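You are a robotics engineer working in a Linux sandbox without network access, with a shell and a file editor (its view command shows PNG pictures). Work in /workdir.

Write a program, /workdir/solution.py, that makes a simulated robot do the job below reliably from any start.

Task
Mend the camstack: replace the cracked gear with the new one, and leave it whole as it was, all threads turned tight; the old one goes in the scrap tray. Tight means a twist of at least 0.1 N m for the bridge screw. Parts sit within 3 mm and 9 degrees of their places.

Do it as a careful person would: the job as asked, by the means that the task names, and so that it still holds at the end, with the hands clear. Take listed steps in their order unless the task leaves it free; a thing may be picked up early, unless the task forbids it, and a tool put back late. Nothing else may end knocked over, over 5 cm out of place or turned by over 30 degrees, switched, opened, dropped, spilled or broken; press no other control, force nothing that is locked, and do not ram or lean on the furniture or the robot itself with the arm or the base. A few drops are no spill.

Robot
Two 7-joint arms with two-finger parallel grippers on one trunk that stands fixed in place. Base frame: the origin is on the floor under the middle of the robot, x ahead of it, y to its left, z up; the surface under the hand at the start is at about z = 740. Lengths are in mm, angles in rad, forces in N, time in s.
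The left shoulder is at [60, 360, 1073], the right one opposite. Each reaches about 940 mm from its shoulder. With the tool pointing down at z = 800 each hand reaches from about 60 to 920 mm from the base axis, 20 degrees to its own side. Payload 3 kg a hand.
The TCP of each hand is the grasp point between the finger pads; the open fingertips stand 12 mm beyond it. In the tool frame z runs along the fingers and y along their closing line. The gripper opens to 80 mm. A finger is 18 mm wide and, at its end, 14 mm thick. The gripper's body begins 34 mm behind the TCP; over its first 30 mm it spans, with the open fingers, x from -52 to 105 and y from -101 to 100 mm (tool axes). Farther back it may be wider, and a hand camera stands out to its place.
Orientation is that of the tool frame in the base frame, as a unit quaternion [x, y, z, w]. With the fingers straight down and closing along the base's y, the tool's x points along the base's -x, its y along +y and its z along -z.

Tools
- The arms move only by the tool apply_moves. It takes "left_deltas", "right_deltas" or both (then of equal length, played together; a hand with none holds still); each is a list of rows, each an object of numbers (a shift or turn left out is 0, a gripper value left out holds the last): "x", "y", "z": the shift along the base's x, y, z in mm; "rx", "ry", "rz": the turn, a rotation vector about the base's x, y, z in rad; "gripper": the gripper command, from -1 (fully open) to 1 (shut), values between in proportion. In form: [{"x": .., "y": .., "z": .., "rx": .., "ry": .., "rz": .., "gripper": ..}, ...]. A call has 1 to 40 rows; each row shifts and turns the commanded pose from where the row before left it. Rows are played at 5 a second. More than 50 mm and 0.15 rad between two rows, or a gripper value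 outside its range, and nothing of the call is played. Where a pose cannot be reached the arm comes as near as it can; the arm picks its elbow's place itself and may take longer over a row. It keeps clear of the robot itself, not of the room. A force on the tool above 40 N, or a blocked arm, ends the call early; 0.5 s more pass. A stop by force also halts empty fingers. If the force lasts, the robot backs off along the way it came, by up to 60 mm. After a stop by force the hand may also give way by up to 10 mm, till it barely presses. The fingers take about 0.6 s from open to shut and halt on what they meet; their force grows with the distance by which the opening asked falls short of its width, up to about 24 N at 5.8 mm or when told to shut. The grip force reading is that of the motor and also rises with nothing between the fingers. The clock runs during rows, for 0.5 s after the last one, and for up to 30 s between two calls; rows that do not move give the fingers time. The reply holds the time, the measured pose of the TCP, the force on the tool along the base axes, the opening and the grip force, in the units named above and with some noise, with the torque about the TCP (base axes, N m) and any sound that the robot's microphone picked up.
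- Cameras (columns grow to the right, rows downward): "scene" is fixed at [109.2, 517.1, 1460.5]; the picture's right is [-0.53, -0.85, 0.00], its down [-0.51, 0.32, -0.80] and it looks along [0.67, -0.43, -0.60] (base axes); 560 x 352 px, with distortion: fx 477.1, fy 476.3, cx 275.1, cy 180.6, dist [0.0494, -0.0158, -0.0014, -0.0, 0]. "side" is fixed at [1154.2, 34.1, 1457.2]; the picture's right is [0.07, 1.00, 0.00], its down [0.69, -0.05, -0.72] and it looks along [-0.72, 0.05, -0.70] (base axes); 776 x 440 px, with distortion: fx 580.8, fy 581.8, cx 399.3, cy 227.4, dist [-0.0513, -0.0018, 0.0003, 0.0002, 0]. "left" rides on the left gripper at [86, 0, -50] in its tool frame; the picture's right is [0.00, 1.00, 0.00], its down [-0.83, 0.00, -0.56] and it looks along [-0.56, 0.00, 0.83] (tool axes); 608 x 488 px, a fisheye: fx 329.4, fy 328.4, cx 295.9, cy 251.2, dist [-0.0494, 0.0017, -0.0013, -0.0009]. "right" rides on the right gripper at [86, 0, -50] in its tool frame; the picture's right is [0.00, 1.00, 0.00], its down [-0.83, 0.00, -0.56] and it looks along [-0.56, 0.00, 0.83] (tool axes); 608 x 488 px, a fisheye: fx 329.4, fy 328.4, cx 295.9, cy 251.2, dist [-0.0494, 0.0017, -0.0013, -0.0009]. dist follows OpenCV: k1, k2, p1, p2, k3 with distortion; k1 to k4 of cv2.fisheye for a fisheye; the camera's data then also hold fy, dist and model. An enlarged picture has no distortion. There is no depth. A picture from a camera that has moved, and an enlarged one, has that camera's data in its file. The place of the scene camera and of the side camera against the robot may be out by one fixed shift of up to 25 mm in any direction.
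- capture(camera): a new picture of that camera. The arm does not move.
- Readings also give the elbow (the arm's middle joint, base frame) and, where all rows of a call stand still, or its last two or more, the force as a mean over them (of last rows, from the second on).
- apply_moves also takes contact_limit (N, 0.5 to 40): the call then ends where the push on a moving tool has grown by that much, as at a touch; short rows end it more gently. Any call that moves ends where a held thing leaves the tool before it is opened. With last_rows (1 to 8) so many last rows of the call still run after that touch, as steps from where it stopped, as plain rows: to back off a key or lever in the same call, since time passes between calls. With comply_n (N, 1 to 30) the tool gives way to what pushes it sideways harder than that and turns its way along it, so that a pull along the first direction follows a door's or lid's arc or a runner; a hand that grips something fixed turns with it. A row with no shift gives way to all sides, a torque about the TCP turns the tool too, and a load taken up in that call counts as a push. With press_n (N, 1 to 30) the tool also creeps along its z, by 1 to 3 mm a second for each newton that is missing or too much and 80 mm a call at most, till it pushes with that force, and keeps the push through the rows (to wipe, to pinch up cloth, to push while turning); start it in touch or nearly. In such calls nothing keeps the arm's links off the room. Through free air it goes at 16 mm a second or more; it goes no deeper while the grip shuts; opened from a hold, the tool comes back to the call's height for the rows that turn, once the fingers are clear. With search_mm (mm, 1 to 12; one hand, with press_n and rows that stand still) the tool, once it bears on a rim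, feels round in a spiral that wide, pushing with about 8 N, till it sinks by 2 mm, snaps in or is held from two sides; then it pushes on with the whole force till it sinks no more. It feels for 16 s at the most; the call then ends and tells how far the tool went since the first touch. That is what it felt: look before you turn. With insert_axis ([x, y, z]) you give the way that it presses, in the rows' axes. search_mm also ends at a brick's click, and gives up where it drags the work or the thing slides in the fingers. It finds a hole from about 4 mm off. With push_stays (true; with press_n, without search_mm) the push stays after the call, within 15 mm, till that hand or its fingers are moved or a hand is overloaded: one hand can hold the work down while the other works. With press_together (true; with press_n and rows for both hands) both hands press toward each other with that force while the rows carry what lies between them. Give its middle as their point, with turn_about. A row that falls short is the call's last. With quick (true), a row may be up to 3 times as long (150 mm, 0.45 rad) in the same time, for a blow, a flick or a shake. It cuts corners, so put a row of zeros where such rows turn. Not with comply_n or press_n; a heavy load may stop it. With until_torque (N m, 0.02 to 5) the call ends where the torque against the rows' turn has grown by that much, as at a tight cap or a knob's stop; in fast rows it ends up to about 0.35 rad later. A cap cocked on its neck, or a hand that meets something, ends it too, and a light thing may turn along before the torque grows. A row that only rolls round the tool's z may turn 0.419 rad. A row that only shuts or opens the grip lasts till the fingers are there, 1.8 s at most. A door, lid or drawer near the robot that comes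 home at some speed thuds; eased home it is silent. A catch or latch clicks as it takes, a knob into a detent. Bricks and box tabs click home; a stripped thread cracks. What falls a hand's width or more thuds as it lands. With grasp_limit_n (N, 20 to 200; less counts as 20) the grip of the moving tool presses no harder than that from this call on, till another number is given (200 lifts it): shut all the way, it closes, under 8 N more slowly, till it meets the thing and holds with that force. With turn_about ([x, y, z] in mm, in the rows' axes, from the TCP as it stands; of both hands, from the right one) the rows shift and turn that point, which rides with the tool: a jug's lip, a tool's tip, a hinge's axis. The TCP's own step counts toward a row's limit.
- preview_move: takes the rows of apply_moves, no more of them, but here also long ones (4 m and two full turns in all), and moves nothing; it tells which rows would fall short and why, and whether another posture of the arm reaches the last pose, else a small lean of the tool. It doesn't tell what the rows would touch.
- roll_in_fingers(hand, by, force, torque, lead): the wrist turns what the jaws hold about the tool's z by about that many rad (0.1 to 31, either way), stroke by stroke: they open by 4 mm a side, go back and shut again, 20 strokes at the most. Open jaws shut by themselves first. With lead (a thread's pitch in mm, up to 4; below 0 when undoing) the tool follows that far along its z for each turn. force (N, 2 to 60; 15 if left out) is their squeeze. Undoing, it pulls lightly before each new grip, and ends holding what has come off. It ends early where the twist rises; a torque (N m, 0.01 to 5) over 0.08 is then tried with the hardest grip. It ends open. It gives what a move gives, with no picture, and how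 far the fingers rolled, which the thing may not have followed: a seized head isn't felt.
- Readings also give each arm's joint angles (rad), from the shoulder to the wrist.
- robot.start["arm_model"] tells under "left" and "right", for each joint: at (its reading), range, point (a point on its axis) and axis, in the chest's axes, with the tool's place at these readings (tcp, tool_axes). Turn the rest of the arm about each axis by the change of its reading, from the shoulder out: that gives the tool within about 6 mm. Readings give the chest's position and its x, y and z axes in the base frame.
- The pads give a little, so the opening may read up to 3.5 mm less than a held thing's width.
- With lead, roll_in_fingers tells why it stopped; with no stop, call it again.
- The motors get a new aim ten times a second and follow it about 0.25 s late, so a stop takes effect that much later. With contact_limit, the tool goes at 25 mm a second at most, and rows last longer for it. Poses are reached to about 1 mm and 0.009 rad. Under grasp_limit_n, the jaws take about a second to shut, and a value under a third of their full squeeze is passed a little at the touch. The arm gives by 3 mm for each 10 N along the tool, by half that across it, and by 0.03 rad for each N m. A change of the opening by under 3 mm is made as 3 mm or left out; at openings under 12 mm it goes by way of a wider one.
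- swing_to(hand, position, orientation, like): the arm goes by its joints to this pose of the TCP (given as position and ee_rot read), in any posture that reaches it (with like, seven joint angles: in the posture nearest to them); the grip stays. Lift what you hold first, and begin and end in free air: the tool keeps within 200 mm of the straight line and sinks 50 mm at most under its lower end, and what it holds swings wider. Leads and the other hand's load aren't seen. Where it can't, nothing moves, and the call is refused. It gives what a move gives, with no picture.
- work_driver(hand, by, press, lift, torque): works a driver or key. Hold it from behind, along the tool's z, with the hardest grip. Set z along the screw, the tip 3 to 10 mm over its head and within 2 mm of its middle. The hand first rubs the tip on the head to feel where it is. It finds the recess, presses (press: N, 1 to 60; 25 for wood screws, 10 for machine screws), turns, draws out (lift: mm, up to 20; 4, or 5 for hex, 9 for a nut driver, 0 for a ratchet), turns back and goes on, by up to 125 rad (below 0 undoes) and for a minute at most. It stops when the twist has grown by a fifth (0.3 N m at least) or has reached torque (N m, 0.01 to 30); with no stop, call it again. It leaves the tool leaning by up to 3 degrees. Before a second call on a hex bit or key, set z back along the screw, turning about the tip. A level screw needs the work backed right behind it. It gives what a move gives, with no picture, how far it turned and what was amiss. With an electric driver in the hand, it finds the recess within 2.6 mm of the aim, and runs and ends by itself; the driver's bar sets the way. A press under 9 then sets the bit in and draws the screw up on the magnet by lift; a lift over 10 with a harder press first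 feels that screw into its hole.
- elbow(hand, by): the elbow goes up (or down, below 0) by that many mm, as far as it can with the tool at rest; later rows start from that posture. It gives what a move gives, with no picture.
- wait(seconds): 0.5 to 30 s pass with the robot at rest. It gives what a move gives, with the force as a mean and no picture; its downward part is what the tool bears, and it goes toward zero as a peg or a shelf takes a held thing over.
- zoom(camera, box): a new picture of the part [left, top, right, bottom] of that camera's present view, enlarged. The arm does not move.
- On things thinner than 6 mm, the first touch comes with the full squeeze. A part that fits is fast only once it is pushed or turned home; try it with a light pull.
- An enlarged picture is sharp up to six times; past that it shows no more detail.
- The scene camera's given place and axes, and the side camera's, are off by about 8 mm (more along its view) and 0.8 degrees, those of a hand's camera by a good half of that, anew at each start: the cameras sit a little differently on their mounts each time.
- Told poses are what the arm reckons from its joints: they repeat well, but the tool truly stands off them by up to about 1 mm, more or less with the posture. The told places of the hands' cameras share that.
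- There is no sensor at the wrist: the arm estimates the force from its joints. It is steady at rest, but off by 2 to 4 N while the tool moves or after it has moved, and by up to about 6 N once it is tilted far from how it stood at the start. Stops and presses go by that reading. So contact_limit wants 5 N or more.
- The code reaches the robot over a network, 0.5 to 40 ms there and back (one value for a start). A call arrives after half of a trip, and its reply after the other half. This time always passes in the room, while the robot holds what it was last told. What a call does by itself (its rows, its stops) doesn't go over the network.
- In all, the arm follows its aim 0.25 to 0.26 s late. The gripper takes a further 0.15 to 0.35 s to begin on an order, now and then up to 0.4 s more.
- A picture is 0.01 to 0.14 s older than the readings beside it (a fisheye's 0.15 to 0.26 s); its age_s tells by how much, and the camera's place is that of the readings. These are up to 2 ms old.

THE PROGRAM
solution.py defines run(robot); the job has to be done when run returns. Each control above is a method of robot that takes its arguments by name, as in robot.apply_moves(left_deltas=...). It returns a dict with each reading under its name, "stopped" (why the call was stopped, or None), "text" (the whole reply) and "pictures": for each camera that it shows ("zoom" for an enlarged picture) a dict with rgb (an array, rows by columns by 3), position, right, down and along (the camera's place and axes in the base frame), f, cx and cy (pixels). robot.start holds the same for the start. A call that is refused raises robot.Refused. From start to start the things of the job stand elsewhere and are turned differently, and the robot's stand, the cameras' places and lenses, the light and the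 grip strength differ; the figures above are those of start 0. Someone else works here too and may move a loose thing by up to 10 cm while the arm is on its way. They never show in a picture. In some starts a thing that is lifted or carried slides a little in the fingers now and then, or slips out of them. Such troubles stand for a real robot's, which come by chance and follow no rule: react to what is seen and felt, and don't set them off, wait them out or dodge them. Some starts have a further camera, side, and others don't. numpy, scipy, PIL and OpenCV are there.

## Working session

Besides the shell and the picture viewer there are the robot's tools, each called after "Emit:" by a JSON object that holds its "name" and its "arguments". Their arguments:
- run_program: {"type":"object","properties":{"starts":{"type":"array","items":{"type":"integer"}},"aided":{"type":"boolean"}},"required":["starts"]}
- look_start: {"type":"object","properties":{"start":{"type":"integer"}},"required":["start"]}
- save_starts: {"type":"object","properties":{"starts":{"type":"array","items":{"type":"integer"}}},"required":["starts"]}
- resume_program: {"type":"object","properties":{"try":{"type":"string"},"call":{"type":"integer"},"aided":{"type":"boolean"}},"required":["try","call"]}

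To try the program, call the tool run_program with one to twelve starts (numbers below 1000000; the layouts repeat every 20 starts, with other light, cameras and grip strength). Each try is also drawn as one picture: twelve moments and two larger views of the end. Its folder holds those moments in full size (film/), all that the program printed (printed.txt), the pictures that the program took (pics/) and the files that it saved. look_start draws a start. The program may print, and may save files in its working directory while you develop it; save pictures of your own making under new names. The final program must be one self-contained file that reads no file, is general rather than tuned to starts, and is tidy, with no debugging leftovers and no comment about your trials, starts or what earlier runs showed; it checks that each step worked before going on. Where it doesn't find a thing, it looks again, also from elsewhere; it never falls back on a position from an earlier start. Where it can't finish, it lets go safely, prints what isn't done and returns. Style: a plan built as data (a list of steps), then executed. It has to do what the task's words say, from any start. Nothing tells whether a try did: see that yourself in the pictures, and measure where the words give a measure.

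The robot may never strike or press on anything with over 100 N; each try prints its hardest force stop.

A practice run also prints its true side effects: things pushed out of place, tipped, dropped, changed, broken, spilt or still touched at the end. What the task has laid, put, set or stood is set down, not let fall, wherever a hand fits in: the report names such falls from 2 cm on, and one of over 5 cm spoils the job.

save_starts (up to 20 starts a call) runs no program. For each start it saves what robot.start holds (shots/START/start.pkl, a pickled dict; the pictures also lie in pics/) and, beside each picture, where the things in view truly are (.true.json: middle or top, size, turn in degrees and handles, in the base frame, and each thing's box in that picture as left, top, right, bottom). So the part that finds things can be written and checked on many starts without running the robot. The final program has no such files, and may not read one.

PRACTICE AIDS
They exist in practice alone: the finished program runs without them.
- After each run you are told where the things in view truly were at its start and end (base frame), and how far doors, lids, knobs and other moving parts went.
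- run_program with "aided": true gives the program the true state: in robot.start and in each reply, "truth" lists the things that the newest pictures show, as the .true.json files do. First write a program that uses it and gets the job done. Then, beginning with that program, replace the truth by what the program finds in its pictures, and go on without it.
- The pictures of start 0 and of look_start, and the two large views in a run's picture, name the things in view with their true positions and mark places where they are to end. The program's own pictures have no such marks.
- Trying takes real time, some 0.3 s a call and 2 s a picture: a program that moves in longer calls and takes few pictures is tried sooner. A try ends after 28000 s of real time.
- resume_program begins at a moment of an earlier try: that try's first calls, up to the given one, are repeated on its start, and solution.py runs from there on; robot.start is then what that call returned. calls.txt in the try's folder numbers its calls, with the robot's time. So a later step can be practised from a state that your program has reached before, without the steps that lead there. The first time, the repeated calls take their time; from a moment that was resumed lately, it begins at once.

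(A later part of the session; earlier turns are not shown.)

```bash
cd /workdir && cat src/c_view.py src/d_hand.py
```

```text
# ---------------------------------------------------------------- pictures

def told_pose(picture):
    """The pose that a picture's data give for its camera."""
    axes = np.column_stack([picture[name] for name in ("right", "down", "along")])
    return pose(picture["position"], Rotation.from_matrix(axes).as_rotvec())


@dataclass
class View:
    """A hand camera's picture, with the tool's pose and opening and the camera's pose in the tool frame."""
    picture: dict
    tool: np.ndarray
    opening: float
    mount: np.ndarray

    @property
    def rgb(self):
        return self.picture["rgb"]

    @cached_property
    def camera(self):
        return self.tool @ self.mount

    @property
    def eye(self):
        return self.camera[:3, 3]

    def past_fingers(self, points):
        """For each point in the base frame, whether it shows beside the fingers."""
        solids = [box(10, tuple(sorted(side * (self.opening / 2 + np.array(y)))), z) for side in (1, -1)
                  for y, z in (((-1, 15), (-7, 10.5)), ((7, 22), (-16, -5)), ((12, 27), (-34, -14)))]
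        return in_sight(carry(inverse(self.tool), points), self.mount[:3, 3], solids)

    def project(self, points):
        """The pixels (column, row) of points in the base frame."""
        local = (np.asarray(points, float) - self.eye) @ self.camera[:3, :3]
        lens = self.picture
        if lens.get("model") == "fisheye":
            radius = np.maximum(norm(local[..., :2]), 1e-9)
            angle = np.minimum(np.arctan2(radius, local[..., 2]), 1.4)
            scale = angle * np.polyval([*lens["dist"][::-1], 1], angle ** 2) / radius
        else:
            scale = 1 / np.maximum(local[..., 2], 1e-3)
        focal = np.array([lens["f"], lens.get("fy", lens["f"])])
        return local[..., :2] * scale[..., None] * focal + [lens["cx"], lens["cy"]]


def logarithm(rgb):
    return np.log(rgb.astype(np.float32) + 8)


def blurred(image, sigma):
    return cv2.GaussianBlur(image, (0, 0), sigma)


def sample(image, pixels, outside=0.0):
    """The image's values at an array of pixels with two leading axes."""
    return cv2.remap(image, pixels.astype(np.float32), None, cv2.INTER_LINEAR, borderValue=(outside,) * 4)


def grid(xs, ys, z):
    return np.stack(np.broadcast_arrays(np.asarray(xs)[:, None], np.asarray(ys)[None, :], z), axis=-1)


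def likeness(view, mat, colour):
    """For each pixel, from 0 to 1, how well it has the named colour; mat is the mat's own."""
    tint, (darkest, brightest) = COLOURS[colour]
    image = blurred(logarithm(view.rgb), 1.0) - mat
    chroma, light = image[..., ::2] - image[..., 1:2], image.mean(axis=2)
    tint = np.array(tint, np.float32)
    strength = np.clip(chroma @ tint / (tint @ tint), 0.8, 1.8)
    miss = norm(chroma - strength[..., None] * tint) / (0.045 + 0.15 * norm(tint))
    return np.exp(-miss ** 2 - ((light - np.clip(light, darkest, brightest)) / 0.15) ** 2).astype(np.float32)


def colour_score(view, maps, shape, yaw, places):
    """How well the shape's patches agree with the picture at each place of a grid."""
    score = 1.0
    for colour, points in shape.patches.items():
        points = carry(flat_pose((0, 0, 0), yaw) @ shape.lying, points)
        score = score * np.mean([sample(maps[colour], view.project(places + point)) for point in points], axis=0)
    return score ** (1 / len(shape.patches))


def candidates(view, maps, shape, places, yaws, count):
    """The poses on a grid of places at which the colours fit best, with their scores."""
    scores = np.array([blurred(colour_score(view, maps, shape, yaw, places), 0.7) for yaw in yaws])
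    found = []
    for _ in range(count):
        turn, i, j = np.unravel_index(scores.argmax(), scores.shape)
        found.append((float(scores[turn, i, j]), flat_pose(places[i, j], yaws[turn]) @ shape.lying))
        scores[:, norm(places - places[i, j]) < 40] = 0
    return found


def edge_field(view, sigma):
    """Each pixel's edge direction as a doubled angle, of length near 1 on a clear edge."""
    image = blurred(logarithm(view.rgb), sigma)
    slope = (cv2.Sobel(image, -1, 1, 0) + 1j * cv2.Sobel(image, -1, 0, 1)) * sigma / 8
    edges = (slope ** 2).sum(axis=2) / ((abs(slope) ** 2).sum(axis=2) + 0.025 ** 2)
    return np.dstack([edges.real, edges.imag]).astype(np.float32)


def outline(view, shape, place):
    """The shape's visible edge points in its own frame, their pixels, and the edges' normals there."""
    points, along = shape.seen_from(carry(inverse(place), view.eye))
    if shape is not PADS:
        seen = view.past_fingers(carry(place, points))
        if seen.mean() > 0.3:
            points, along = points[seen], along[seen]
    pixels = view.project(carry(place, points))
    normals = unit(view.project(carry(place, points + 0.1 * along)) - pixels) @ [[0, 1], [-1, 0]]
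    return points, pixels, normals


def pixels_per_mm(view, place):
    return view.picture["f"] / norm(place[:3, 3] - view.eye)


def edge_score(edges, pixels, normals):
    doubled = np.c_[normals[:, 0] ** 2 - normals[:, 1] ** 2, 2 * normals[:, 0] * normals[:, 1]]
    return np.einsum("ijk,jk->i", sample(edges, pixels), doubled) / len(normals)


def support(view, shape, place):
    """From 0 to 1, how much of the shape's outline the picture shows at this pose."""
    _, pixels, normals = outline(view, shape, place)
    edges = edge_field(view, max(1.2, 0.7 * shape.grain * pixels_per_mm(view, place)))
    return float(edge_score(edges, pixels[None], normals)[0])


def search(view, shape, guess, reach, swing, axes=np.eye(3)[:2]):
    """The pose within reach (along two axes) and swing (about z) of guess whose edges fit best."""
    cell = max(2 * shape.grain, reach / 25)
    edges = edge_field(view, max(1.2, 0.6 * cell * pixels_per_mm(view, guess)))
    steps = np.arange(-ceil(reach / cell), ceil(reach / cell) + 1) * cell
    shifts = grid(steps, steps, 0)[..., :2].reshape(-1, 2) @ axes
    count = ceil(swing * abs(shape.corners[:, :2]).max() / cell / 1.3)
    best = (-1.0, guess)
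    for yaw in np.linspace(-swing, swing, 2 * count + 1):
        place = guess @ flat_pose((0, 0, 0), yaw)
        points, _, normals = outline(view, shape, place)
        scores = edge_score(edges, view.project(carry(place, points) + shifts[:, None]), normals)
        if scores.max() > best[0]:
            best = (scores.max(), shifted(place, shifts[scores.argmax()]))
    return best[1]


def nearest_edges(view, shape, place, reach):
    """For each edge point of the shape, the clearest edge within reach along its normal."""
    points, pixels, normals = outline(view, shape, place)
    scale = pixels_per_mm(view, place)
    image = blurred(logarithm(view.rgb), max(1.0, 0.15 * reach * scale))
    offsets = np.linspace(-1, 1, 41) * max(reach * scale, 3.0)
    across = pixels[:, None] + offsets[:, None] * normals[:, None]
    slope = norm(sample(image, across + normals[:, None], np.nan) - sample(image, across - normals[:, None], np.nan))
    slope = np.nan_to_num(slope)
    inner = slope[:, 1:-1]
    peaks = (inner > slope[:, :-2]) & (inner >= slope[:, 2:])
    worth = peaks * np.sqrt(inner) * np.exp(-(offsets[1:-1] / offsets[-1]) ** 2)
    index, rows = worth.argmax(axis=1) + 1, np.arange(len(points))
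    before, peak, after = (slope[rows, index + k] for k in (-1, 0, 1))
    fine = np.clip((after - before) / (4 * peak - 2 * before - 2 * after + 1e-9), -0.5, 0.5)
    targets = pixels + (offsets[index] + fine * (offsets[1] - offsets[0]))[:, None] * normals
    weights = (worth.max(axis=1) > 0) * peak / (peak + 0.06) / scale
    return points, targets, normals * weights[:, None]


def fit(sightings, limits, reach):
    """The numbers, each of about its limit at most, with which the shapes' edges fit the pictures'.

    sightings turns the numbers into a list of (view, shape, pose). reach is how far the edges may
    be off at first, in grains.
    """
    def misses(values):
        scaled = np.concatenate([((view.project(carry(place, points)) - targets) * normals).sum(axis=1) / shape.grain
                                 for (view, shape, place), (points, targets, normals)
                                 in zip(sightings(values * limits), matches)]) / (0.3 * width)
        return np.r_[np.sign(scaled) * np.sqrt(np.log1p(scaled ** 2)), values]

    values = np.zeros(len(limits))
    for width in np.geomspace(reach, 1.5, 3 + round(reach / 3)):
        matches = [nearest_edges(view, shape, place, width * shape.grain)
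                   for view, shape, place in sightings(values * limits)]
        values = least_squares(misses, values, method="lm", max_nfev=200).x
    return values * limits


FLAT = (20, 20, 0, 0, 0, 0.3)


def step_pose(steps):
    return pose(steps[:3], steps[3:6])


def refine(views, shape, guess, freedom, reach=4):
    """The pose whose edges fit best; freedom says how far each shift and turn of guess may be off."""
    steps = fit(lambda steps: [(view, shape, guess @ step_pose(steps)) for view in views], freedom, reach)
    return guess @ step_pose(steps)


def rough_poses(views, shape, guesses, cell=2.5):
    """The guesses, which have one middle, each shifted to where it fits all pictures best; the best come first."""
    steps = np.arange(-8, 9) * cell
    shifts = np.array([shift for shift in product(steps, steps, steps[2:-2]) if norm(shift) <= 9 * cell])
    middle = carry(guesses[0], shape.middle)
    scores = np.zeros((len(guesses), len(shifts)))
    for view in views:
        edges = edge_field(view, 0.6 * cell * pixels_per_mm(view, guesses[0]))
        offsets = np.float32(view.project(middle + shifts) - view.project(middle))
        for row, guess in zip(scores, guesses):
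            pixels, normals = [np.float32(v[::ceil(len(v) / 100)]) for v in outline(view, shape, guess)[1:]]
            row += edge_score(edges, pixels + offsets[:, None], normals)
    return [shifted(guesses[i], shifts[scores[i].argmax()]) for i in np.argsort(-scores.max(axis=1))]


def tumbled_poses(views, shape, centre):
    """Poses that fit two pictures for a thing that lies anyhow, with its middle near centre."""
    freedom = (20, 20, 20, 0.3 * (shape.profile is None), 0.3, 0.3)
    guesses = [centre @ turn @ pose(-shape.middle) for turn in shape.tumbles]
    places = rough_poses(views, shape.blank or shape, guesses)[:4]
    if shape.blank:
        places = [refine(views, shape.blank, place, (*freedom[:5], 0)) for place in places]
        places = [refine([view], shape, search(view, shape, side, 3, pi / 4, view.camera[:3, :2].T), freedom, 5)
                  for place in places for side in (place, place @ shape.flip) for view in views]
    return [refine(views, shape, place, freedom, 7) for place in places]


def calibration(views, guess):
    """The camstack's pose and the camera's mount, from pictures that show the camstack and the finger pads."""
    def sightings(steps):
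        moved = [replace(view, mount=view.mount @ step_pose(steps[6:])) for view in views]
        return [(view, CAMSTACK, guess @ step_pose(steps)) for view in moved] + [(view, PADS, view.tool) for view in moved]

    view, _, place = sightings(fit(sightings, (*FLAT, 3, 3, 3, 0.01, 0.01, 0.01), 8))[0]
    return place, view.mount
# ---------------------------------------------------------------- the hands

FINGERTIP = 12.3     # beyond the TCP
PALM = 34.0          # behind the TCP
PAD_GIVE = 1.2       # the opening reads this much less than a held thing's width
WRIST_BACK = 207.0   # the wrist's centre lies this far behind the TCP ...
WRIST_SIDE = 88.0    # ... and this far beside the tool's axis
ARM_LENGTH = 716.0   # from the shoulder to the wrist's centre, just short of full stretch
UPPER_ARM, FOREARM = 326.0, 393.0
FOREARM_CRANK = 0.21  # the forearm's axis stands this much steeper than the line from the elbow to the wrist
OVERLAP = 160.0      # each hand keeps within this of its own side
YAW_RANGE = radians(155)

HAND_BODY = np.vstack([spread(outline, 12)[0] for outline in (
    rectangle(30, 100, -PALM), rectangle(15, 80, -PALM), rectangle(32, 102, -65), rectangle(32, 102, -95),
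    rectangle((-52, 0), 20, -45), rectangle((0, 100), 18, -PALM - 3), rectangle((0, 107), 20, -65),
    ring(58, -130), ring(58, -170), ring(58, -210), ring(58, -260))])


def fingers(opening):
    """Points on the edges of both fingers, in the tool frame."""
    side = spread([(0, FINGERTIP), (14, FINGERTIP), (15, -6), (26, -20), (27, -PALM)], 5)[0]
    return np.array([(x, sign * (opening / 2 + y), z) for x in (-9, 9) for sign in (-1, 1)
                     for y, z in [(0, FINGERTIP), (14, FINGERTIP), *side]])


class Hand:
    """One arm with its gripper and camera, and what it holds."""

    def __init__(self, robot, name, readings):
        self.robot, self.name, self.readings = robot, name, readings
        self.side = 1 if name == "left" else -1
        self.shoulder = np.add(readings["chest position"], (60, 360 * self.side, 0))
        self.lens = robot.start["pictures"][name]
        self.mount = inverse(self.tool) @ told_pose(self.lens)
        self.first_posture = readings[name + "_joint angles"]
        self.load = None     # the shape in the fingers,
        self.grip = None     # how it was taken,
        self.held = None     # and its pose in the tool frame

    @property
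    def tool(self):
        turn = Rotation.from_quat(self.readings[self.name + "_ee_rot"]).as_rotvec()
        return pose(self.readings[self.name + "_position"], turn)

    @property
    def width(self):
        return self.readings[self.name + "_grip_width"]

    @property
    def tip(self):
        """The tip of the load, in the tool frame."""
        return carry(self.held, self.load.tip)

    @property
    def wide_open(self):
        """The opening at which the fingers hide least, unless they hold something."""
        return None if self.load else 80

    @property
    def hull(self):
        """Points all over the hand and its load, in the tool frame."""
        load = [carry(self.held, self.load.corners)] if self.load else []
        return np.vstack([HAND_BODY, fingers(self.width), *load])

    @property
    def parked(self):
        position = (480, 400 * self.side, 1060)
        return tool_pose(position, self.easy_yaw(position))

    def bearing(self, position):
        """The direction from the shoulder to a place."""
        return atan2(position[1] - self.shoulder[1], position[0] - self.shoulder[0])

    def easy_yaw(self, position):
        """The yaw at which the wrist is in the middle of its range."""
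        return self.bearing(position) - self.side * pi / 4

    def wrist_angle(self, tool):
        return wrap(yaw_and_lean(tool)[0] - self.easy_yaw(tool[:3, 3]))

    def spare_reach(self, tool):
        wrist = carry(inverse(tool), self.shoulder) + UP * WRIST_BACK
        return ARM_LENGTH - hypot(norm(wrist[:2]) - WRIST_SIDE, wrist[2])

    def reaches(self, tool):
        return self.spare_reach(tool) >= 0 and abs(self.wrist_angle(tool)) <= YAW_RANGE \
            and self.side * tool[1, 3] > -OVERLAP

    def wrist_bend(self, tool):
        """About how far the tool is from pointing along the forearm or above it, where the wrist flips over."""
        wrist, lean = carry(tool, -UP * WRIST_BACK), yaw_and_lean(tool)[1]
        out, up = norm((wrist - self.shoulder)[:2]) - WRIST_SIDE, wrist[2] - self.shoulder[2]
        span, bearing = hypot(out, up), self.bearing(wrist)
        forearm = atan2(out, -up) - acos(min(1, (FOREARM ** 2 + span ** 2 - UPPER_ARM ** 2) / (2 * FOREARM * span)))
        below = forearm - FOREARM_CRANK - lean @ heading(bearing)
        return hypot(max(below, 0), lean @ heading(bearing + pi / 2)) + 0.7 * min(below, 0)

    def aimed(self, point, probe=(0, 0, 0), turn=0.0):
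        """The pose that brings a point of the tool, probe, to point, as upright as the reach allows."""
        for lean in np.arange(0, 0.5, 0.005):
            tool = tool_pose((0, 0, 0), self.easy_yaw(point) + turn, lean * heading(self.bearing(point)))
            tool = shifted(tool, point - carry(tool, probe))
            if self.spare_reach(tool) >= 0:
                break
        return tool

    def path(self, start, goal, step=45.0):
        """Poses along the straight line; the wrist turns the way that keeps it in its range."""
        ends = [np.r_[tool[:3, 3], self.easy_yaw(tool[:3, 3]) + self.wrist_angle(tool), yaw_and_lean(tool)[1]]
                for tool in (start, goal)]
        change = ends[1] - ends[0]
        count = max(1, ceil(norm(change[:3]) / step), ceil((abs(change[3]) + norm(change[4:])) / 0.14))
        return [tool_pose(p[:3], p[3], p[4:]) for p in np.linspace(*ends, count + 1)]

    def call(self, control, **arguments):
        reply = getattr(self.robot, control)(**arguments)
        self.readings.update(reply)
        return reply

    def play(self, rows, **options):
        return self.call("apply_moves", **{self.name + "_deltas": rows}, **options)

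    def move(self, goal, step=45.0, opening=None, touch=None):
        """Go to goal. With touch (N), stop at a contact. Tells whether the hand got there."""
        path = self.path(self.tool, goal, step)
        rows = [dict(zip(("x", "y", "z", "rx", "ry", "rz"), map(float, (*(b - a)[:3, 3], *turn_between(a, b)))))
                for a, b in zip(path, path[1:])] + ([] if touch else [{}])
        if opening is not None:
            rows[0]["gripper"] = 1 - opening / 40
        for first in range(0, len(rows), 40):
            if self.play(rows[first:first + 40], **({"contact_limit": touch} if touch else {}))["stopped"]:
                return False
        return norm((self.tool - goal)[:3, 3]) < 6 and norm(turn_between(goal, self.tool)) < 0.05

    def swing(self, goal):
        """Go to goal by the joints, into a posture like the first one."""
        self.call("swing_to", hand=self.name, position=goal[:3, 3].tolist(), like=self.first_posture,
                  orientation=Rotation.from_matrix(goal[:3, :3]).as_quat().tolist())

    def unwind(self):
        """Roll the wrist back to the middle of its range, the way it came."""
        turn = self.tool[:3, 2] * self.side * (self.readings[self.name + "_joint angles"][6] + pi / 4)
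        self.play([dict(zip(("rx", "ry", "rz"), map(float, turn / 10)))] * 10 + [{}])

    def open_to(self, opening):
        self.play([{"gripper": 1 - opening / 40}, {}])

    def view(self, picture):
        return View(picture, self.tool, self.width, self.mount)

    def capture(self):
        return self.view(self.call("capture", camera=self.name)["pictures"][self.name])

    def zoom(self, points, margin):
        """An enlarged picture of the points and of margin (mm) around them."""
        whole = self.view(self.lens)
        pixels = whole.project(points)
        low, high = pixels.min(axis=0), pixels.max(axis=0)
        half = (high - low).max() / 2 + margin * self.lens["f"] / norm(points - whole.eye).min()
        if half > 200:
            return self.capture()
        half = max(half, 30)
        centre = np.clip((low + high) / 2, half, np.array(self.lens["rgb"].shape[1::-1]) - half)
        box = [int(v) for v in (*(centre - half), *(centre + half))]
        return self.view(self.call("zoom", camera=self.name, box=box)["pictures"]["zoom"])


# ---------------------------------------------------------------- ways to take the things

@dataclass(eq=False)
class Grip:
    """The tool's pose in a thing's frame, what the fingers read on it, and how wide they open for it."""
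    tool: np.ndarray
    width: float
    opening: float
    cost: float = 0.0   # counts against it where there is a choice


def side_grips(shape, yaws, pitches=(0,), ys=(0,), cost=0.0):
    """Grips on a flat thing. A pitch raises the camera's side, and the fingertips stay off the table."""
    grips = []
    for pitch, yaw, y in product(np.radians(pitches), np.radians(yaws), ys):
        outside = carry(flat_pose((0, 0, 0), -yaw), shape.edges[:, :3])
        width = 2 * outside[abs(outside[:, 0]) < 8, 1].max() - PAD_GIVE
        height = 1.8 + FINGERTIP * cos(pitch) + 9 * sin(pitch) if pitch else max(14.2, 2 * shape.middle[2] + 5.5)
        grips.append(Grip(flat_pose((0, y, height), yaw) @ pose(turn=(0, pitch, 0)) @ FINGERS_DOWN, width, width + 14, cost))
    return grips


def from_below(shape, grips):
    """The same grips on a thing that lies upside down."""
    return [replace(grip, tool=shape.flip @ grip.tool) for grip in grips]


def nearest_grip(place, grips, tool):
    """The grip on a thing at place that turns the hand least from how it is turned at tool."""
    return min(grips, key=lambda grip: norm(turn_between(place @ grip.tool, tool)))


def driver_grips(xs, yaws, rolls, width, opening):
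    """Grips across the lying screwdriver, drawn back till the fingertips stay off the table."""
    grips = []
    for roll, x, yaw in product(np.radians(rolls), xs, np.radians(yaws)):
        tool = pose((x, 0, 0), (roll, 0, 0)) @ flat_pose((0, 0, 0), yaw) @ FINGERS_DOWN
        lowest = carry(DRIVER.lying @ tool, fingers(opening))[:, 2].min()
        grips.append(Grip(tool @ pose((0, 0, min(0, lowest - 1.2) / cos(roll))), width, opening))
    return grips


def grip_from_behind(shape, height):
    """Takes a part that lies too deep on the shaft for the palm: leaning, between the two posts."""
    width = FITTING_GRIPS[shape][0].width
    return Grip(tool_pose((-7, 0, height), pi, (radians(40), 0)), width, width + 4)


ALL_ROUND = range(0, 360, 15)
SHAFT_GRIPS = driver_grips([20], [0], [0], 5, 24) + driver_grips([20], [0], [6, -6, 12, -12, 17, -17], 5, 18)
WORKING_GRIP = Grip(pose((PALM - DRIVER_END, 0, 0), (0, pi / 2, 0)), 33, 54)
SCREW_GRIP = Grip(pose(UP * (SCREW_LENGTH + 6.5)) @ FINGERS_DOWN, 9.5, 20)
# The first of a part's fitting grips brings it back to the shaft turned as it was.
FITTING_GRIPS = {BRIDGE: side_grips(BRIDGE, [-90]) + side_grips(BRIDGE, [90], cost=12),
                 **{gear: side_grips(gear, ALL_ROUND) for gear in GEARS},
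                 **{cam: side_grips(cam, [-90]) + side_grips(cam, [0, 90, 180], cost=12) for cam in CAMS}}
TURNING_GRIPS = {part: from_below(part, FITTING_GRIPS[part]) for part in (*CAMS, *GEARS)}
DISC_GRIPS = {**{gear: side_grips(gear, ALL_ROUND, range(0, 41, 5)) for gear in GEARS},
              **{cam: side_grips(cam, range(0, 360, 45), range(0, 46, 15)) for cam in CAMS}}
ANY_GRIPS = {DRIVER: SHAFT_GRIPS + driver_grips([-55, -72], [0, 180], [0, 8, -8, 16, -16, 21, -21, 25, -25], 33, 44),
             BRIDGE: side_grips(BRIDGE, [-90, 90], range(0, 46, 15), (0, 28, -28, 54, -54)),
             **{part: grips + from_below(part, grips) for part, grips in DISC_GRIPS.items()}}
```

```bash
cd /workdir && cat src/e_worker.py
```

```text
# ---------------------------------------------------------------- finding and moving things

WORK_AREA = (np.arange(330, 1010, 5), np.arange(-500, 540, 5))
LOOKOUTS = [("left", (590, 230, 1090), 0), ("right", (620, -230, 1090), 0), ("left", (680, 20, 1070), -90),
            ("right", (680, -120, 1070), 90), ("left", (500, 200, 1050), -160), ("right", (500, -200, 1050), 160)]
BOTH_REACH = (540, 20)
HOVER = 90.0       # the hand looks at a thing from this far before it takes it
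CARRY = 115.0      # on the way, everything stays this high over the table
LEAST_BEND = 0.22  # things are set aside where the wrist stays bent by this much
SEEN = 0.6         # this much of an outline has to show,
IN_HAND = 0.45     # or this much where fingers or other things hide some of it;
CERTAIN = 0.72     # with this much no other guess is tried
SLIDES = [pose((0, 0, out), (0, tilt, 0)) for out in (0, 3, 6) for tilt in (0, 0.08, -0.08, 0.2, -0.2)]
TILTS = [(0, 0, 0), (0, 0.08, 0), (0, -0.08, 0), (0.08, 0, 0), (-0.08, 0, 0), (0, 0.16, 0), (0, -0.16, 0)]


class Worker:
    """Finds things on the table, takes them and puts them down."""

    def __init__(self, robot):
        readings = dict(robot.start)
        self.left, self.right = self.hands = [Hand(robot, name, readings) for name in ("left", "right")]
        self.table = 740.0
        self.places = {}         # where the things lie that no hand holds
        self.strayed = set()     # those that may no longer be there
        self.missed = Counter()  # how often each grip has failed

    def other(self, hand):
        return self.right if hand is self.left else self.left

    def holder(self, shape):
        return next((hand for hand in self.hands if hand.load is shape), None)

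    def is_on_shaft(self, shape):
        return shape in self.places and norm((self.places[shape] - self.places[FRAME])[:2, 3]) < 8

    def is_upside_down(self, shape):
        hand = self.holder(shape)
        return shape in TURNING_GRIPS and (FINGERS_DOWN @ hand.held if hand else self.places[shape])[2, 2] < 0

    def on_table(self, shape, place):
        """The nearest pose in which the thing lies flat on the table."""
        return flat_pose((*place[:2, 3], self.table), yaw_of(place)) @ (shape.flip if place[2, 2] < 0 else shape.lying)

    def lies_flat(self, shape, place):
        return norm(carry(place, shape.corners) - carry(self.on_table(shape, place), shape.corners)).max() < 5

    # ----- room

    def clearance(self, points, ignoring=()):
        """The distance from the points to the nearest thing."""
        gaps = [99.0]
        for shape, place in self.places.items():
            if shape not in ignoring and shape not in self.strayed:
                local = carry(inverse(place), points)
                gaps += [norm(local - np.clip(local, low, high)).min() for low, high in shape.solids]
        return min(gaps)

    def merit(self, hand, tool, opening, ignoring=()):
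        """How good a pose is for taking or leaving a thing; None if the hand cannot go there."""
        headroom = carry(tool, HAND_BODY)[:, 2].min() - self.table
        if headroom < 2.5 or carry(tool, fingers(opening))[:, 2].min() < self.table or not hand.reaches(tool):
            return None
        hull = np.vstack([HAND_BODY, fingers(opening)])
        room = self.clearance(np.vstack([carry(tool, hull - UP * back) for back in (0, 20, 40, 65, HOVER)]), ignoring)
        if room < 2.5:
            return None
        return min(room, headroom, 12) - 25 * norm(yaw_and_lean(tool)[1]) - abs(hand.wrist_angle(tool))

    def best_target(self, hand, held, opening, targets, ignoring=()):
        """Of poses for a held thing, the one at which the hand has most room, or None."""
        return best((self.merit(hand, target @ inverse(held), opening, ignoring), target) for target in targets)

    def best_grip(self, shape, hands, grips, targets=None):
        """The best hand and grip for a lying thing that also serve at one of the targets, or None."""
        rated = [(self.merit(hand, self.places[shape] @ grip.tool, grip.opening, [shape]), hand, grip)
                 for hand in hands for grip in grips]
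        rated = [(merit - grip.cost - 6 * self.missed[grip] - 20 * bool(hand.load), hand, grip)
                 for merit, hand, grip in rated if merit is not None]
        for _, hand, grip in sorted(rated, key=lambda choice: -choice[0]):
            if not targets or self.best_target(hand, inverse(grip.tool), grip.width + 6, targets, [shape]) is not None:
                return hand, grip
        return None

    # ----- moving about

    def go(self, hand, goal, **how):
        arrived = hand.move(goal, **how) or not hand.readings["stopped"] and hand.move(goal, **how)
        stopped = hand.readings["stopped"]
        self.check_loads()
        if not arrived:
            if not stopped:
                self.untangle(hand)
            raise Failed(f"the {hand.name} hand did not get to its aim ({stopped or 'it fell short'})")

    def untangle(self, hand):
        """Lift the hand clear and swing the arm out of a posture in which its joints are at their ends."""
        hand.move(at_height(hand.tool, hand.parked[2, 3]))
        if carry(hand.tool, hand.hull)[:, 2].min() > self.table + CARRY + 50:
            hand.swing(hand.parked)

    def check_loads(self):
        if "left the tool" in (self.left.readings["stopped"] or ""):
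            self.left.call("wait", seconds=1.5)
        for hand in self.hands:
            if hand.load and hand.width < 0.6 * hand.grip.width:
                shape, hand.load = hand.load, None
                self.places[shape] = hand.tool @ hand.held
                self.strayed.add(shape)
                hand.open_to(hand.grip.opening)
                raise Failed(f"the {shape.name} has left the fingers")

    def travel(self, hand, goal, opening=None, alone=True):
        """Go up, across and down to goal, after the other hand has made way."""
        if alone:
            self.park(self.other(hand))
        hull, start = hand.hull, hand.tool
        if norm((goal - start)[:2, 3]) < 10 and norm(turn_between(start, goal)) < 0.05:
            return self.go(hand, goal, opening=opening)
        height = self.table + CARRY - min((hull @ tool[2, :3]).min() for tool in hand.path(start, goal))
        first, last = [at_height(tool, max(tool[2, 3], height)) for tool in (start, goal)]
        for detour in (0, 70, 140):
            route = [first, shifted(first, (-detour, 0, 0)), shifted(last, (-detour, 0, 0)), last]
            poses = [tool for a, b in zip(route, route[1:]) for tool in hand.path(a, b)[1:-1]]
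            if not poses or self.clearance(np.vstack([carry(tool, hull) for tool in poses])) > 8:
                break
        route = [start, *route, goal]
        for before, tool in zip(route, route[1:]):
            if not np.allclose(before, tool):
                self.go(hand, tool, opening=opening)

    def park(self, hand):
        if norm((hand.tool - hand.parked)[:3, 3]) > 30:
            self.travel(hand, hand.parked, alone=False)

    def clear_hands(self):
        for hand in self.hands:
            self.park(hand)

    # ----- looking at what is known

    def inspect(self, hand, shape, guesses, reach, swing, axes=np.eye(3)[:2], freedom=FLAT, least=SEEN):
        """The thing's pose near one of the guesses, from an enlarged picture, or None if it is not there."""
        view = hand.zoom(np.vstack([carry(guess, shape.corners) for guess in guesses]), reach)
        found = None
        for guess in guesses:
            place = refine([view], shape, search(view, shape, guess, reach, swing, axes), freedom)
            score = support(view, shape, place)
            if score > least:
                found, least = place, score + 0.02
            if score > CERTAIN:
                break
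        return found

    def calibrate(self, name):
        """Measure how a hand's camera sits on its mount, from where the finger pads show in its picture."""
        hand = getattr(self, name)
        tool, camera = hand.tool, hand.tool @ hand.mount
        guesses = [shifted(tool, depth * camera[:3, 2]) for depth in sorted(range(-36, 37, 3), key=abs)]
        place = self.inspect(hand, PADS, guesses, 18, 0, camera[:3, :2].T, (5, 5, 5, 0, 0, 0.02), CERTAIN)
        if place is None:
            self.go(hand, shifted(tool, (0, 40 * hand.side, 0)), opening=80)
            raise Failed("the finger pads could not be made out")
        hand.mount = inverse(place) @ camera

    def look_again(self, hand, shape):
        """Measure a thing from close by, and give up the present aim if it has been moved."""
        before = self.places[shape]
        if self.is_on_shaft(shape):
            place = self.inspect(hand, shape.mounted or shape, [before], 2, 0.05, least=IN_HAND)
        else:
            least = SEEN if self.lies_flat(shape, before) else IN_HAND
            place = self.inspect(hand, shape, [before], 6 + 6 * shape.grain, 0.2, least=least)
        if place is None:
            self.strayed.add(shape)
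            raise Failed(f"the {shape.name} is not where it was")
        self.places[shape] = at_height(place, before[2, 3])

    def look_in_hand(self, hand):
        """Measure how the load sits in the fingers, which always hold it midway between them."""
        tool = hand.tool
        freedom = (3, 3, 3, 0, 0.05, 0.05) if hand.load is DRIVER else (5, 5, 5, 0.1, 0.1, 0.2)
        guesses = [tool @ slide @ hand.held for slide in SLIDES]
        place = self.inspect(hand, hand.load, guesses, 6, 0.12, tool[:3, :2].T, freedom, IN_HAND)
        if place is not None:
            held = inverse(tool) @ place
            hand.held = shifted(held, (0, -carry(held, hand.grip.tool[:3, 3])[1], 0))

    def look_at_tip(self, hand):
        """Measure where the tip of a load that is held from behind has got to, across the tool's axis."""
        tool, before = hand.tool, hand.tip
        guesses = [tool @ pose(turn=tilt) @ pose(before) for tilt in TILTS]
        swing = 0.35 if hand.load is DRIVER else 0
        place = self.inspect(hand, hand.load.tip_shape, guesses, 8, swing, tool[:3, :2].T, (2, 2, 0, 0.1, 0.1, swing),
                             IN_HAND)
        if place is None:
            raise Failed(f"the tip of the {hand.load.name} could not be made out")
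        tip = carry(inverse(tool), place[:3, 3])
        hand.held = pose(turn=np.cross(unit(before), unit(tip))) @ hand.held
        hand.held = shifted(hand.held, tip - hand.tip)

    # ----- searching

    def overviews(self, lookouts):
        """Goes from one lookout to the next, and yields the hand and its picture there."""
        for name, position, yaw in lookouts:
            hand = getattr(self, name)
            self.travel(hand, tool_pose(position, radians(yaw)), hand.wide_open)
            yield hand, hand.capture()

    def colour_maps(self, view, shape):
        mat = grid(range(470, 820, 5), range(-300, 300, 5), self.table)
        mat = np.nanmedian(sample(logarithm(view.rgb), view.project(mat), np.nan), axis=(0, 1))
        return {colour: likeness(view, mat, colour) for colour in shape.patches}

    def spot(self, hand, view, shape):
        """Search a whole picture for a thing that lies flat on the table; tells whether it was found."""
        yaws = shape.yaws(0.5 if shape in (LEAFLET, CAMSTACK) else shape.period / 2)
        yaws += yaw_of(self.places.get(shape, pose()))
        for score, guess in candidates(view, self.colour_maps(view, shape), shape, grid(*WORK_AREA, self.table), yaws, 3):
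            if score > 0.4:
                place = self.inspect(hand, shape, [guess], 12 + 8 * shape.grain, min(shape.yaw_step, shape.period / 2))
                if place is not None:
                    self.places[shape] = self.on_table(shape, place)
                    self.strayed.discard(shape)
                    return True
        return False

    def survey(self, shapes):
        """Look for things from one lookout after another; returns those that were not found."""
        for hand, view in self.overviews(LOOKOUTS):
            shapes = [shape for shape in shapes if not self.spot(hand, view, shape)]
            if not shapes:
                break
        return shapes

    def examine(self, shape, centre):
        """Look from two sides for a thing that lies anyhow, with its middle near centre; tells whether it is there."""
        point = centre[:3, 3]
        for back, hand in product((0, 60, 120), self.hands if point[1] > -80 else self.hands[::-1]):
            tools = [hand.aimed(point + (-back, 0, 120), turn=turn) for turn in (-0.9, 0.9)]
            if all(self.merit(hand, tool, 80) is not None for tool in tools):
                break
        else:
            return False
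        views = []
        for tool in tools:
            self.travel(hand, tool, hand.wide_open)
            views.append(hand.zoom(carry(centre, shape.corners - shape.middle), 22))
        score, place = max(((np.mean([support(view, shape, place) for view in views]), place)
                            for place in tumbled_poses(views, shape, centre)), key=lambda pair: pair[0])
        is_another = self.clearance(carry(place, [shape.middle]), [shape, FRAME]) == 0
        if is_another or score < (IN_HAND if shape.blank else SEEN):
            return False
        self.places[shape] = self.on_table(shape, place) if self.lies_flat(shape, place) else place
        self.strayed.discard(shape)
        return True

    def hunt(self, shape):
        """Search for a thing that may have fallen, and may lie on or among others; tells whether it was found."""
        last = self.places[shape][:3, 3]
        for _, view in self.overviews(sorted(LOOKOUTS, key=lambda lookout: norm(last - lookout[1]))):
            maps = self.colour_maps(view, shape)
            maps["mat"] = 1 - np.max([image for colour, image in maps.items() if colour != "mat"], axis=0)
            if LEAFLET in self.places:
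                hidden = np.int32(view.project(carry(self.places[LEAFLET], LEAFLET.edges[:, :3])))
                for image in maps.values():
                    cv2.fillConvexPoly(image, cv2.convexHull(hidden), 0)
            spots = grid(*WORK_AREA, self.table + 6)
            for score, guess in candidates(view, maps, shape, spots, shape.yaws(shape.period / 2), 4):
                if score > 0.3 and self.examine(shape, at_height(guess, self.table + 18)):
                    return True
        return False

    def find(self, shape):
        fallen = shape in self.places and shape.tumbles
        if not any(self.hunt(shape) if fallen else not self.survey([shape]) for _ in range(2)):
            raise Lost(f"the {shape.name} is nowhere to be seen")

    def find_strayed(self):
        while self.strayed:
            self.find(min(self.strayed, key=lambda shape: (bool(shape.tumbles), shape.name)))

    def forget_strayed(self):
        self.strayed.clear()

    # ----- taking and putting

    def pick(self, hand, shape, grip):
        if hand.load:
            self.set_aside(hand)
        back = pose((0, 0, -HOVER))
        self.travel(hand, self.places[shape] @ grip.tool @ back, grip.opening + 7)
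        self.missed[grip] += 1
        self.look_again(hand, shape)
        tool = self.places[shape] @ grip.tool
        self.go(hand, tool @ pose((0, 0, -45)), opening=grip.opening)
        hand.move(tool, touch=16 if self.is_on_shaft(shape) else 8)
        if norm((hand.tool - tool)[:3, 3]) < 3:
            hand.open_to(0)
        if abs(hand.width - grip.width) > 3:
            self.strayed.add(shape)
            hand.open_to(grip.opening)
            self.go(hand, hand.tool @ back)
            raise Failed(f"the fingers did not get hold of the {shape.name}")
        self.missed.clear()
        hand.load, hand.grip = shape, grip
        hand.held = inverse(hand.tool) @ self.places.pop(shape)

    def let_go(self, hand):
        """Open the fingers a little and draw them back."""
        self.places[hand.load] = hand.tool @ hand.held
        hand.load = None
        hand.open_to(hand.width + 7)
        self.go(hand, hand.tool @ pose((0, 0, -HOVER)), step=25)

    def put(self, hand, target):
        """Set the load down at target, or on whatever bears it a little above that."""
        shape = hand.load
        self.travel(hand, shifted(target @ inverse(hand.held), UP * 40))
        self.look_in_hand(hand)
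        tool = target @ inverse(hand.held)
        if hand.move(shifted(tool, UP * 10), step=5, touch=6):
            hand.move(shifted(tool, UP * -6), step=2, touch=6)
        self.check_loads()
        if hand.tool[2, 3] > tool[2, 3] + 8:
            self.go(hand, shifted(tool, UP * 60))
            self.strayed.update(thing for thing in (*ANY_GRIPS, BLOCK, TRAY)
                                if thing in self.places and not self.is_on_shaft(thing))
            raise Failed(f"something is in the way of the {shape.name}")
        self.let_go(hand)
        self.places[shape] = target
        self.look_again(hand, shape)

    def set_aside(self, hand):
        """Put the load on a free spot of the table, where the hand that will want it can take it again."""
        shape, place = hand.load, hand.tool @ hand.held
        resting, yaw = shape.lying, yaw_of(place)
        if shape is DRIVER:
            user, grips, near, yaw = self.right, SHAFT_GRIPS, (620, -280), pi / 2
        elif self.is_upside_down(shape):
            user, grips, near, resting = self.right, TURNING_GRIPS[shape], BOTH_REACH, shape.flip
        elif shape is OLD_GEAR:
            user, grips, near = self.right, FITTING_GRIPS[shape], BOTH_REACH
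        else:
            user, grips = self.left, FITTING_GRIPS[shape]
            near = self.places[FRAME][:2, 3] + (-160, 130) if hand is user else BOTH_REACH
        spots = grid(*WORK_AREA, self.table)[26::4, ::4].reshape(-1, 3)
        for spot, turn in product(spots[np.argsort(norm(spots[:, :2] - near))], (0, 0.4, 0.8, -0.8, 1.6, -1.6)):
            target = flat_pose(spot, yaw + hand.side * turn) @ resting
            tool = target @ inverse(hand.held)
            if hand.reaches(tool) and hand.wrist_bend(tool) > LEAST_BEND \
                    and self.clearance(carry(target, shape.footprint)) > 36 \
                    and self.merit(hand, tool, hand.grip.opening) is not None \
                    and any(self.merit(user, target @ grip.tool, grip.opening + 8) is not None
                            for grip in grips if not grip.cost):
                return self.put(hand, target)
        raise Failed(f"there is no room for the {shape.name}")

    def empty_hands(self):
        for hand in self.hands:
            if hand.load:
                self.set_aside(hand)

    def drag(self, shape):
        """Press the fingertips on a thing that no grip fits, and draw it off what it leans on, toward more room."""
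        place = self.places[shape]
        normal = place[:3, 2] * np.sign(place[2, 2])
        top = carry(place, shape.middle) + UP * min(shape.middle[2] / max(normal[2], 0.1), 26)
        tools = [tool_pose(top, yaw, -lean * heading(yaw)) @ pose((0, 0, -FINGERTIP))
                 for yaw in np.radians(ALL_ROUND) for lean in (0, 0.35, 0.7)]
        choice = best((self.merit(hand, tool, 0, [shape]), (hand, tool)) for hand in self.hands for tool in tools)
        if choice is None:
            raise Failed(f"no hand can get at the {shape.name}")
        hand, tool = choice
        points = carry(place, shape.footprint)
        way = best((self.clearance(points + 35 * way + UP * 8, [shape]) + 40 * way @ normal - 3 * way[0], way)
                   for way in (np.r_[heading(yaw), 0] for yaw in np.radians(ALL_ROUND)))
        if hand.load:
            self.set_aside(hand)
        self.travel(hand, tool @ pose((0, 0, -HOVER)), 0)
        self.go(hand, tool @ pose((0, 0, -25)))
        hand.move(tool @ pose((0, 0, 8)), step=2, touch=6)
        hand.move(shifted(hand.tool, 35 * way), step=3, touch=15)
        self.strayed.add(shape)
        self.go(hand, hand.tool @ pose((0, 0, -HOVER)))
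        raise Failed(f"the {shape.name} first had to be drawn clear")

    def move_aside(self, shape):
        """Take a thing in any way, unless a hand has it, and set it aside."""
        if not self.holder(shape):
            hand, grip = self.best_grip(shape, self.hands, ANY_GRIPS[shape]) or self.drag(shape)
            self.pick(hand, shape, grip)
        self.set_aside(self.holder(shape))

    def take(self, shape, hands, grips, targets=None):
        """Pick a thing up with one of these hands and grips; if none serves where it is, it is first set aside."""
        if self.holder(shape) or not self.best_grip(shape, hands, grips, targets):
            self.move_aside(shape)
        choice = self.best_grip(shape, hands, grips, targets)
        if not choice:
            raise Failed(f"the {shape.name} cannot be taken as it has to be")
        self.pick(choice[0], shape, choice[1])

    def fetch(self, shape, hand, grips):
        """See to it that the hand holds the thing with one of these grips."""
        if hand.load is not shape or hand.grip not in grips:
            self.take(shape, [hand], grips)

    def deliver(self, shape, targets):
        """Put the thing down at the first of these groups of poses that a hand can serve."""
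        everywhere = [target for group in targets for target in group]
        hand = self.holder(shape)
        if not hand or self.best_target(hand, hand.held, hand.width + 7, everywhere) is None:
            self.take(shape, self.hands, ANY_GRIPS[shape], everywhere)
            hand = self.holder(shape)
        for group in targets:
            target = self.best_target(hand, hand.held, hand.width + 7, group)
            if target is not None:
                return self.put(hand, target)
        raise Failed(f"the {shape.name} cannot be put in its place")

    def hand_over(self, giver, place, grip):
        """The other hand takes the giver's load, which is at place, with grip; then both draw back."""
        taker, shape = self.other(giver), giver.load
        tool, back = place @ grip.tool, pose((0, 0, -70))
        self.travel(taker, tool @ back, grip.opening + 6, alone=False)
        if taker.move(tool, touch=8):
            taker.open_to(0)
        if abs(taker.width - grip.width) > 2.5:
            taker.open_to(grip.opening + 6)
            self.go(taker, tool @ back)
            raise Failed(f"the {taker.name} hand did not get hold of the {shape.name}")
        taker.load, taker.grip, taker.held, giver.load = shape, grip, inverse(grip.tool), None
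        giver.open_to(giver.grip.opening)
        self.go(giver, giver.tool @ back)
        self.go(taker, tool @ back)
        self.park(giver)
```

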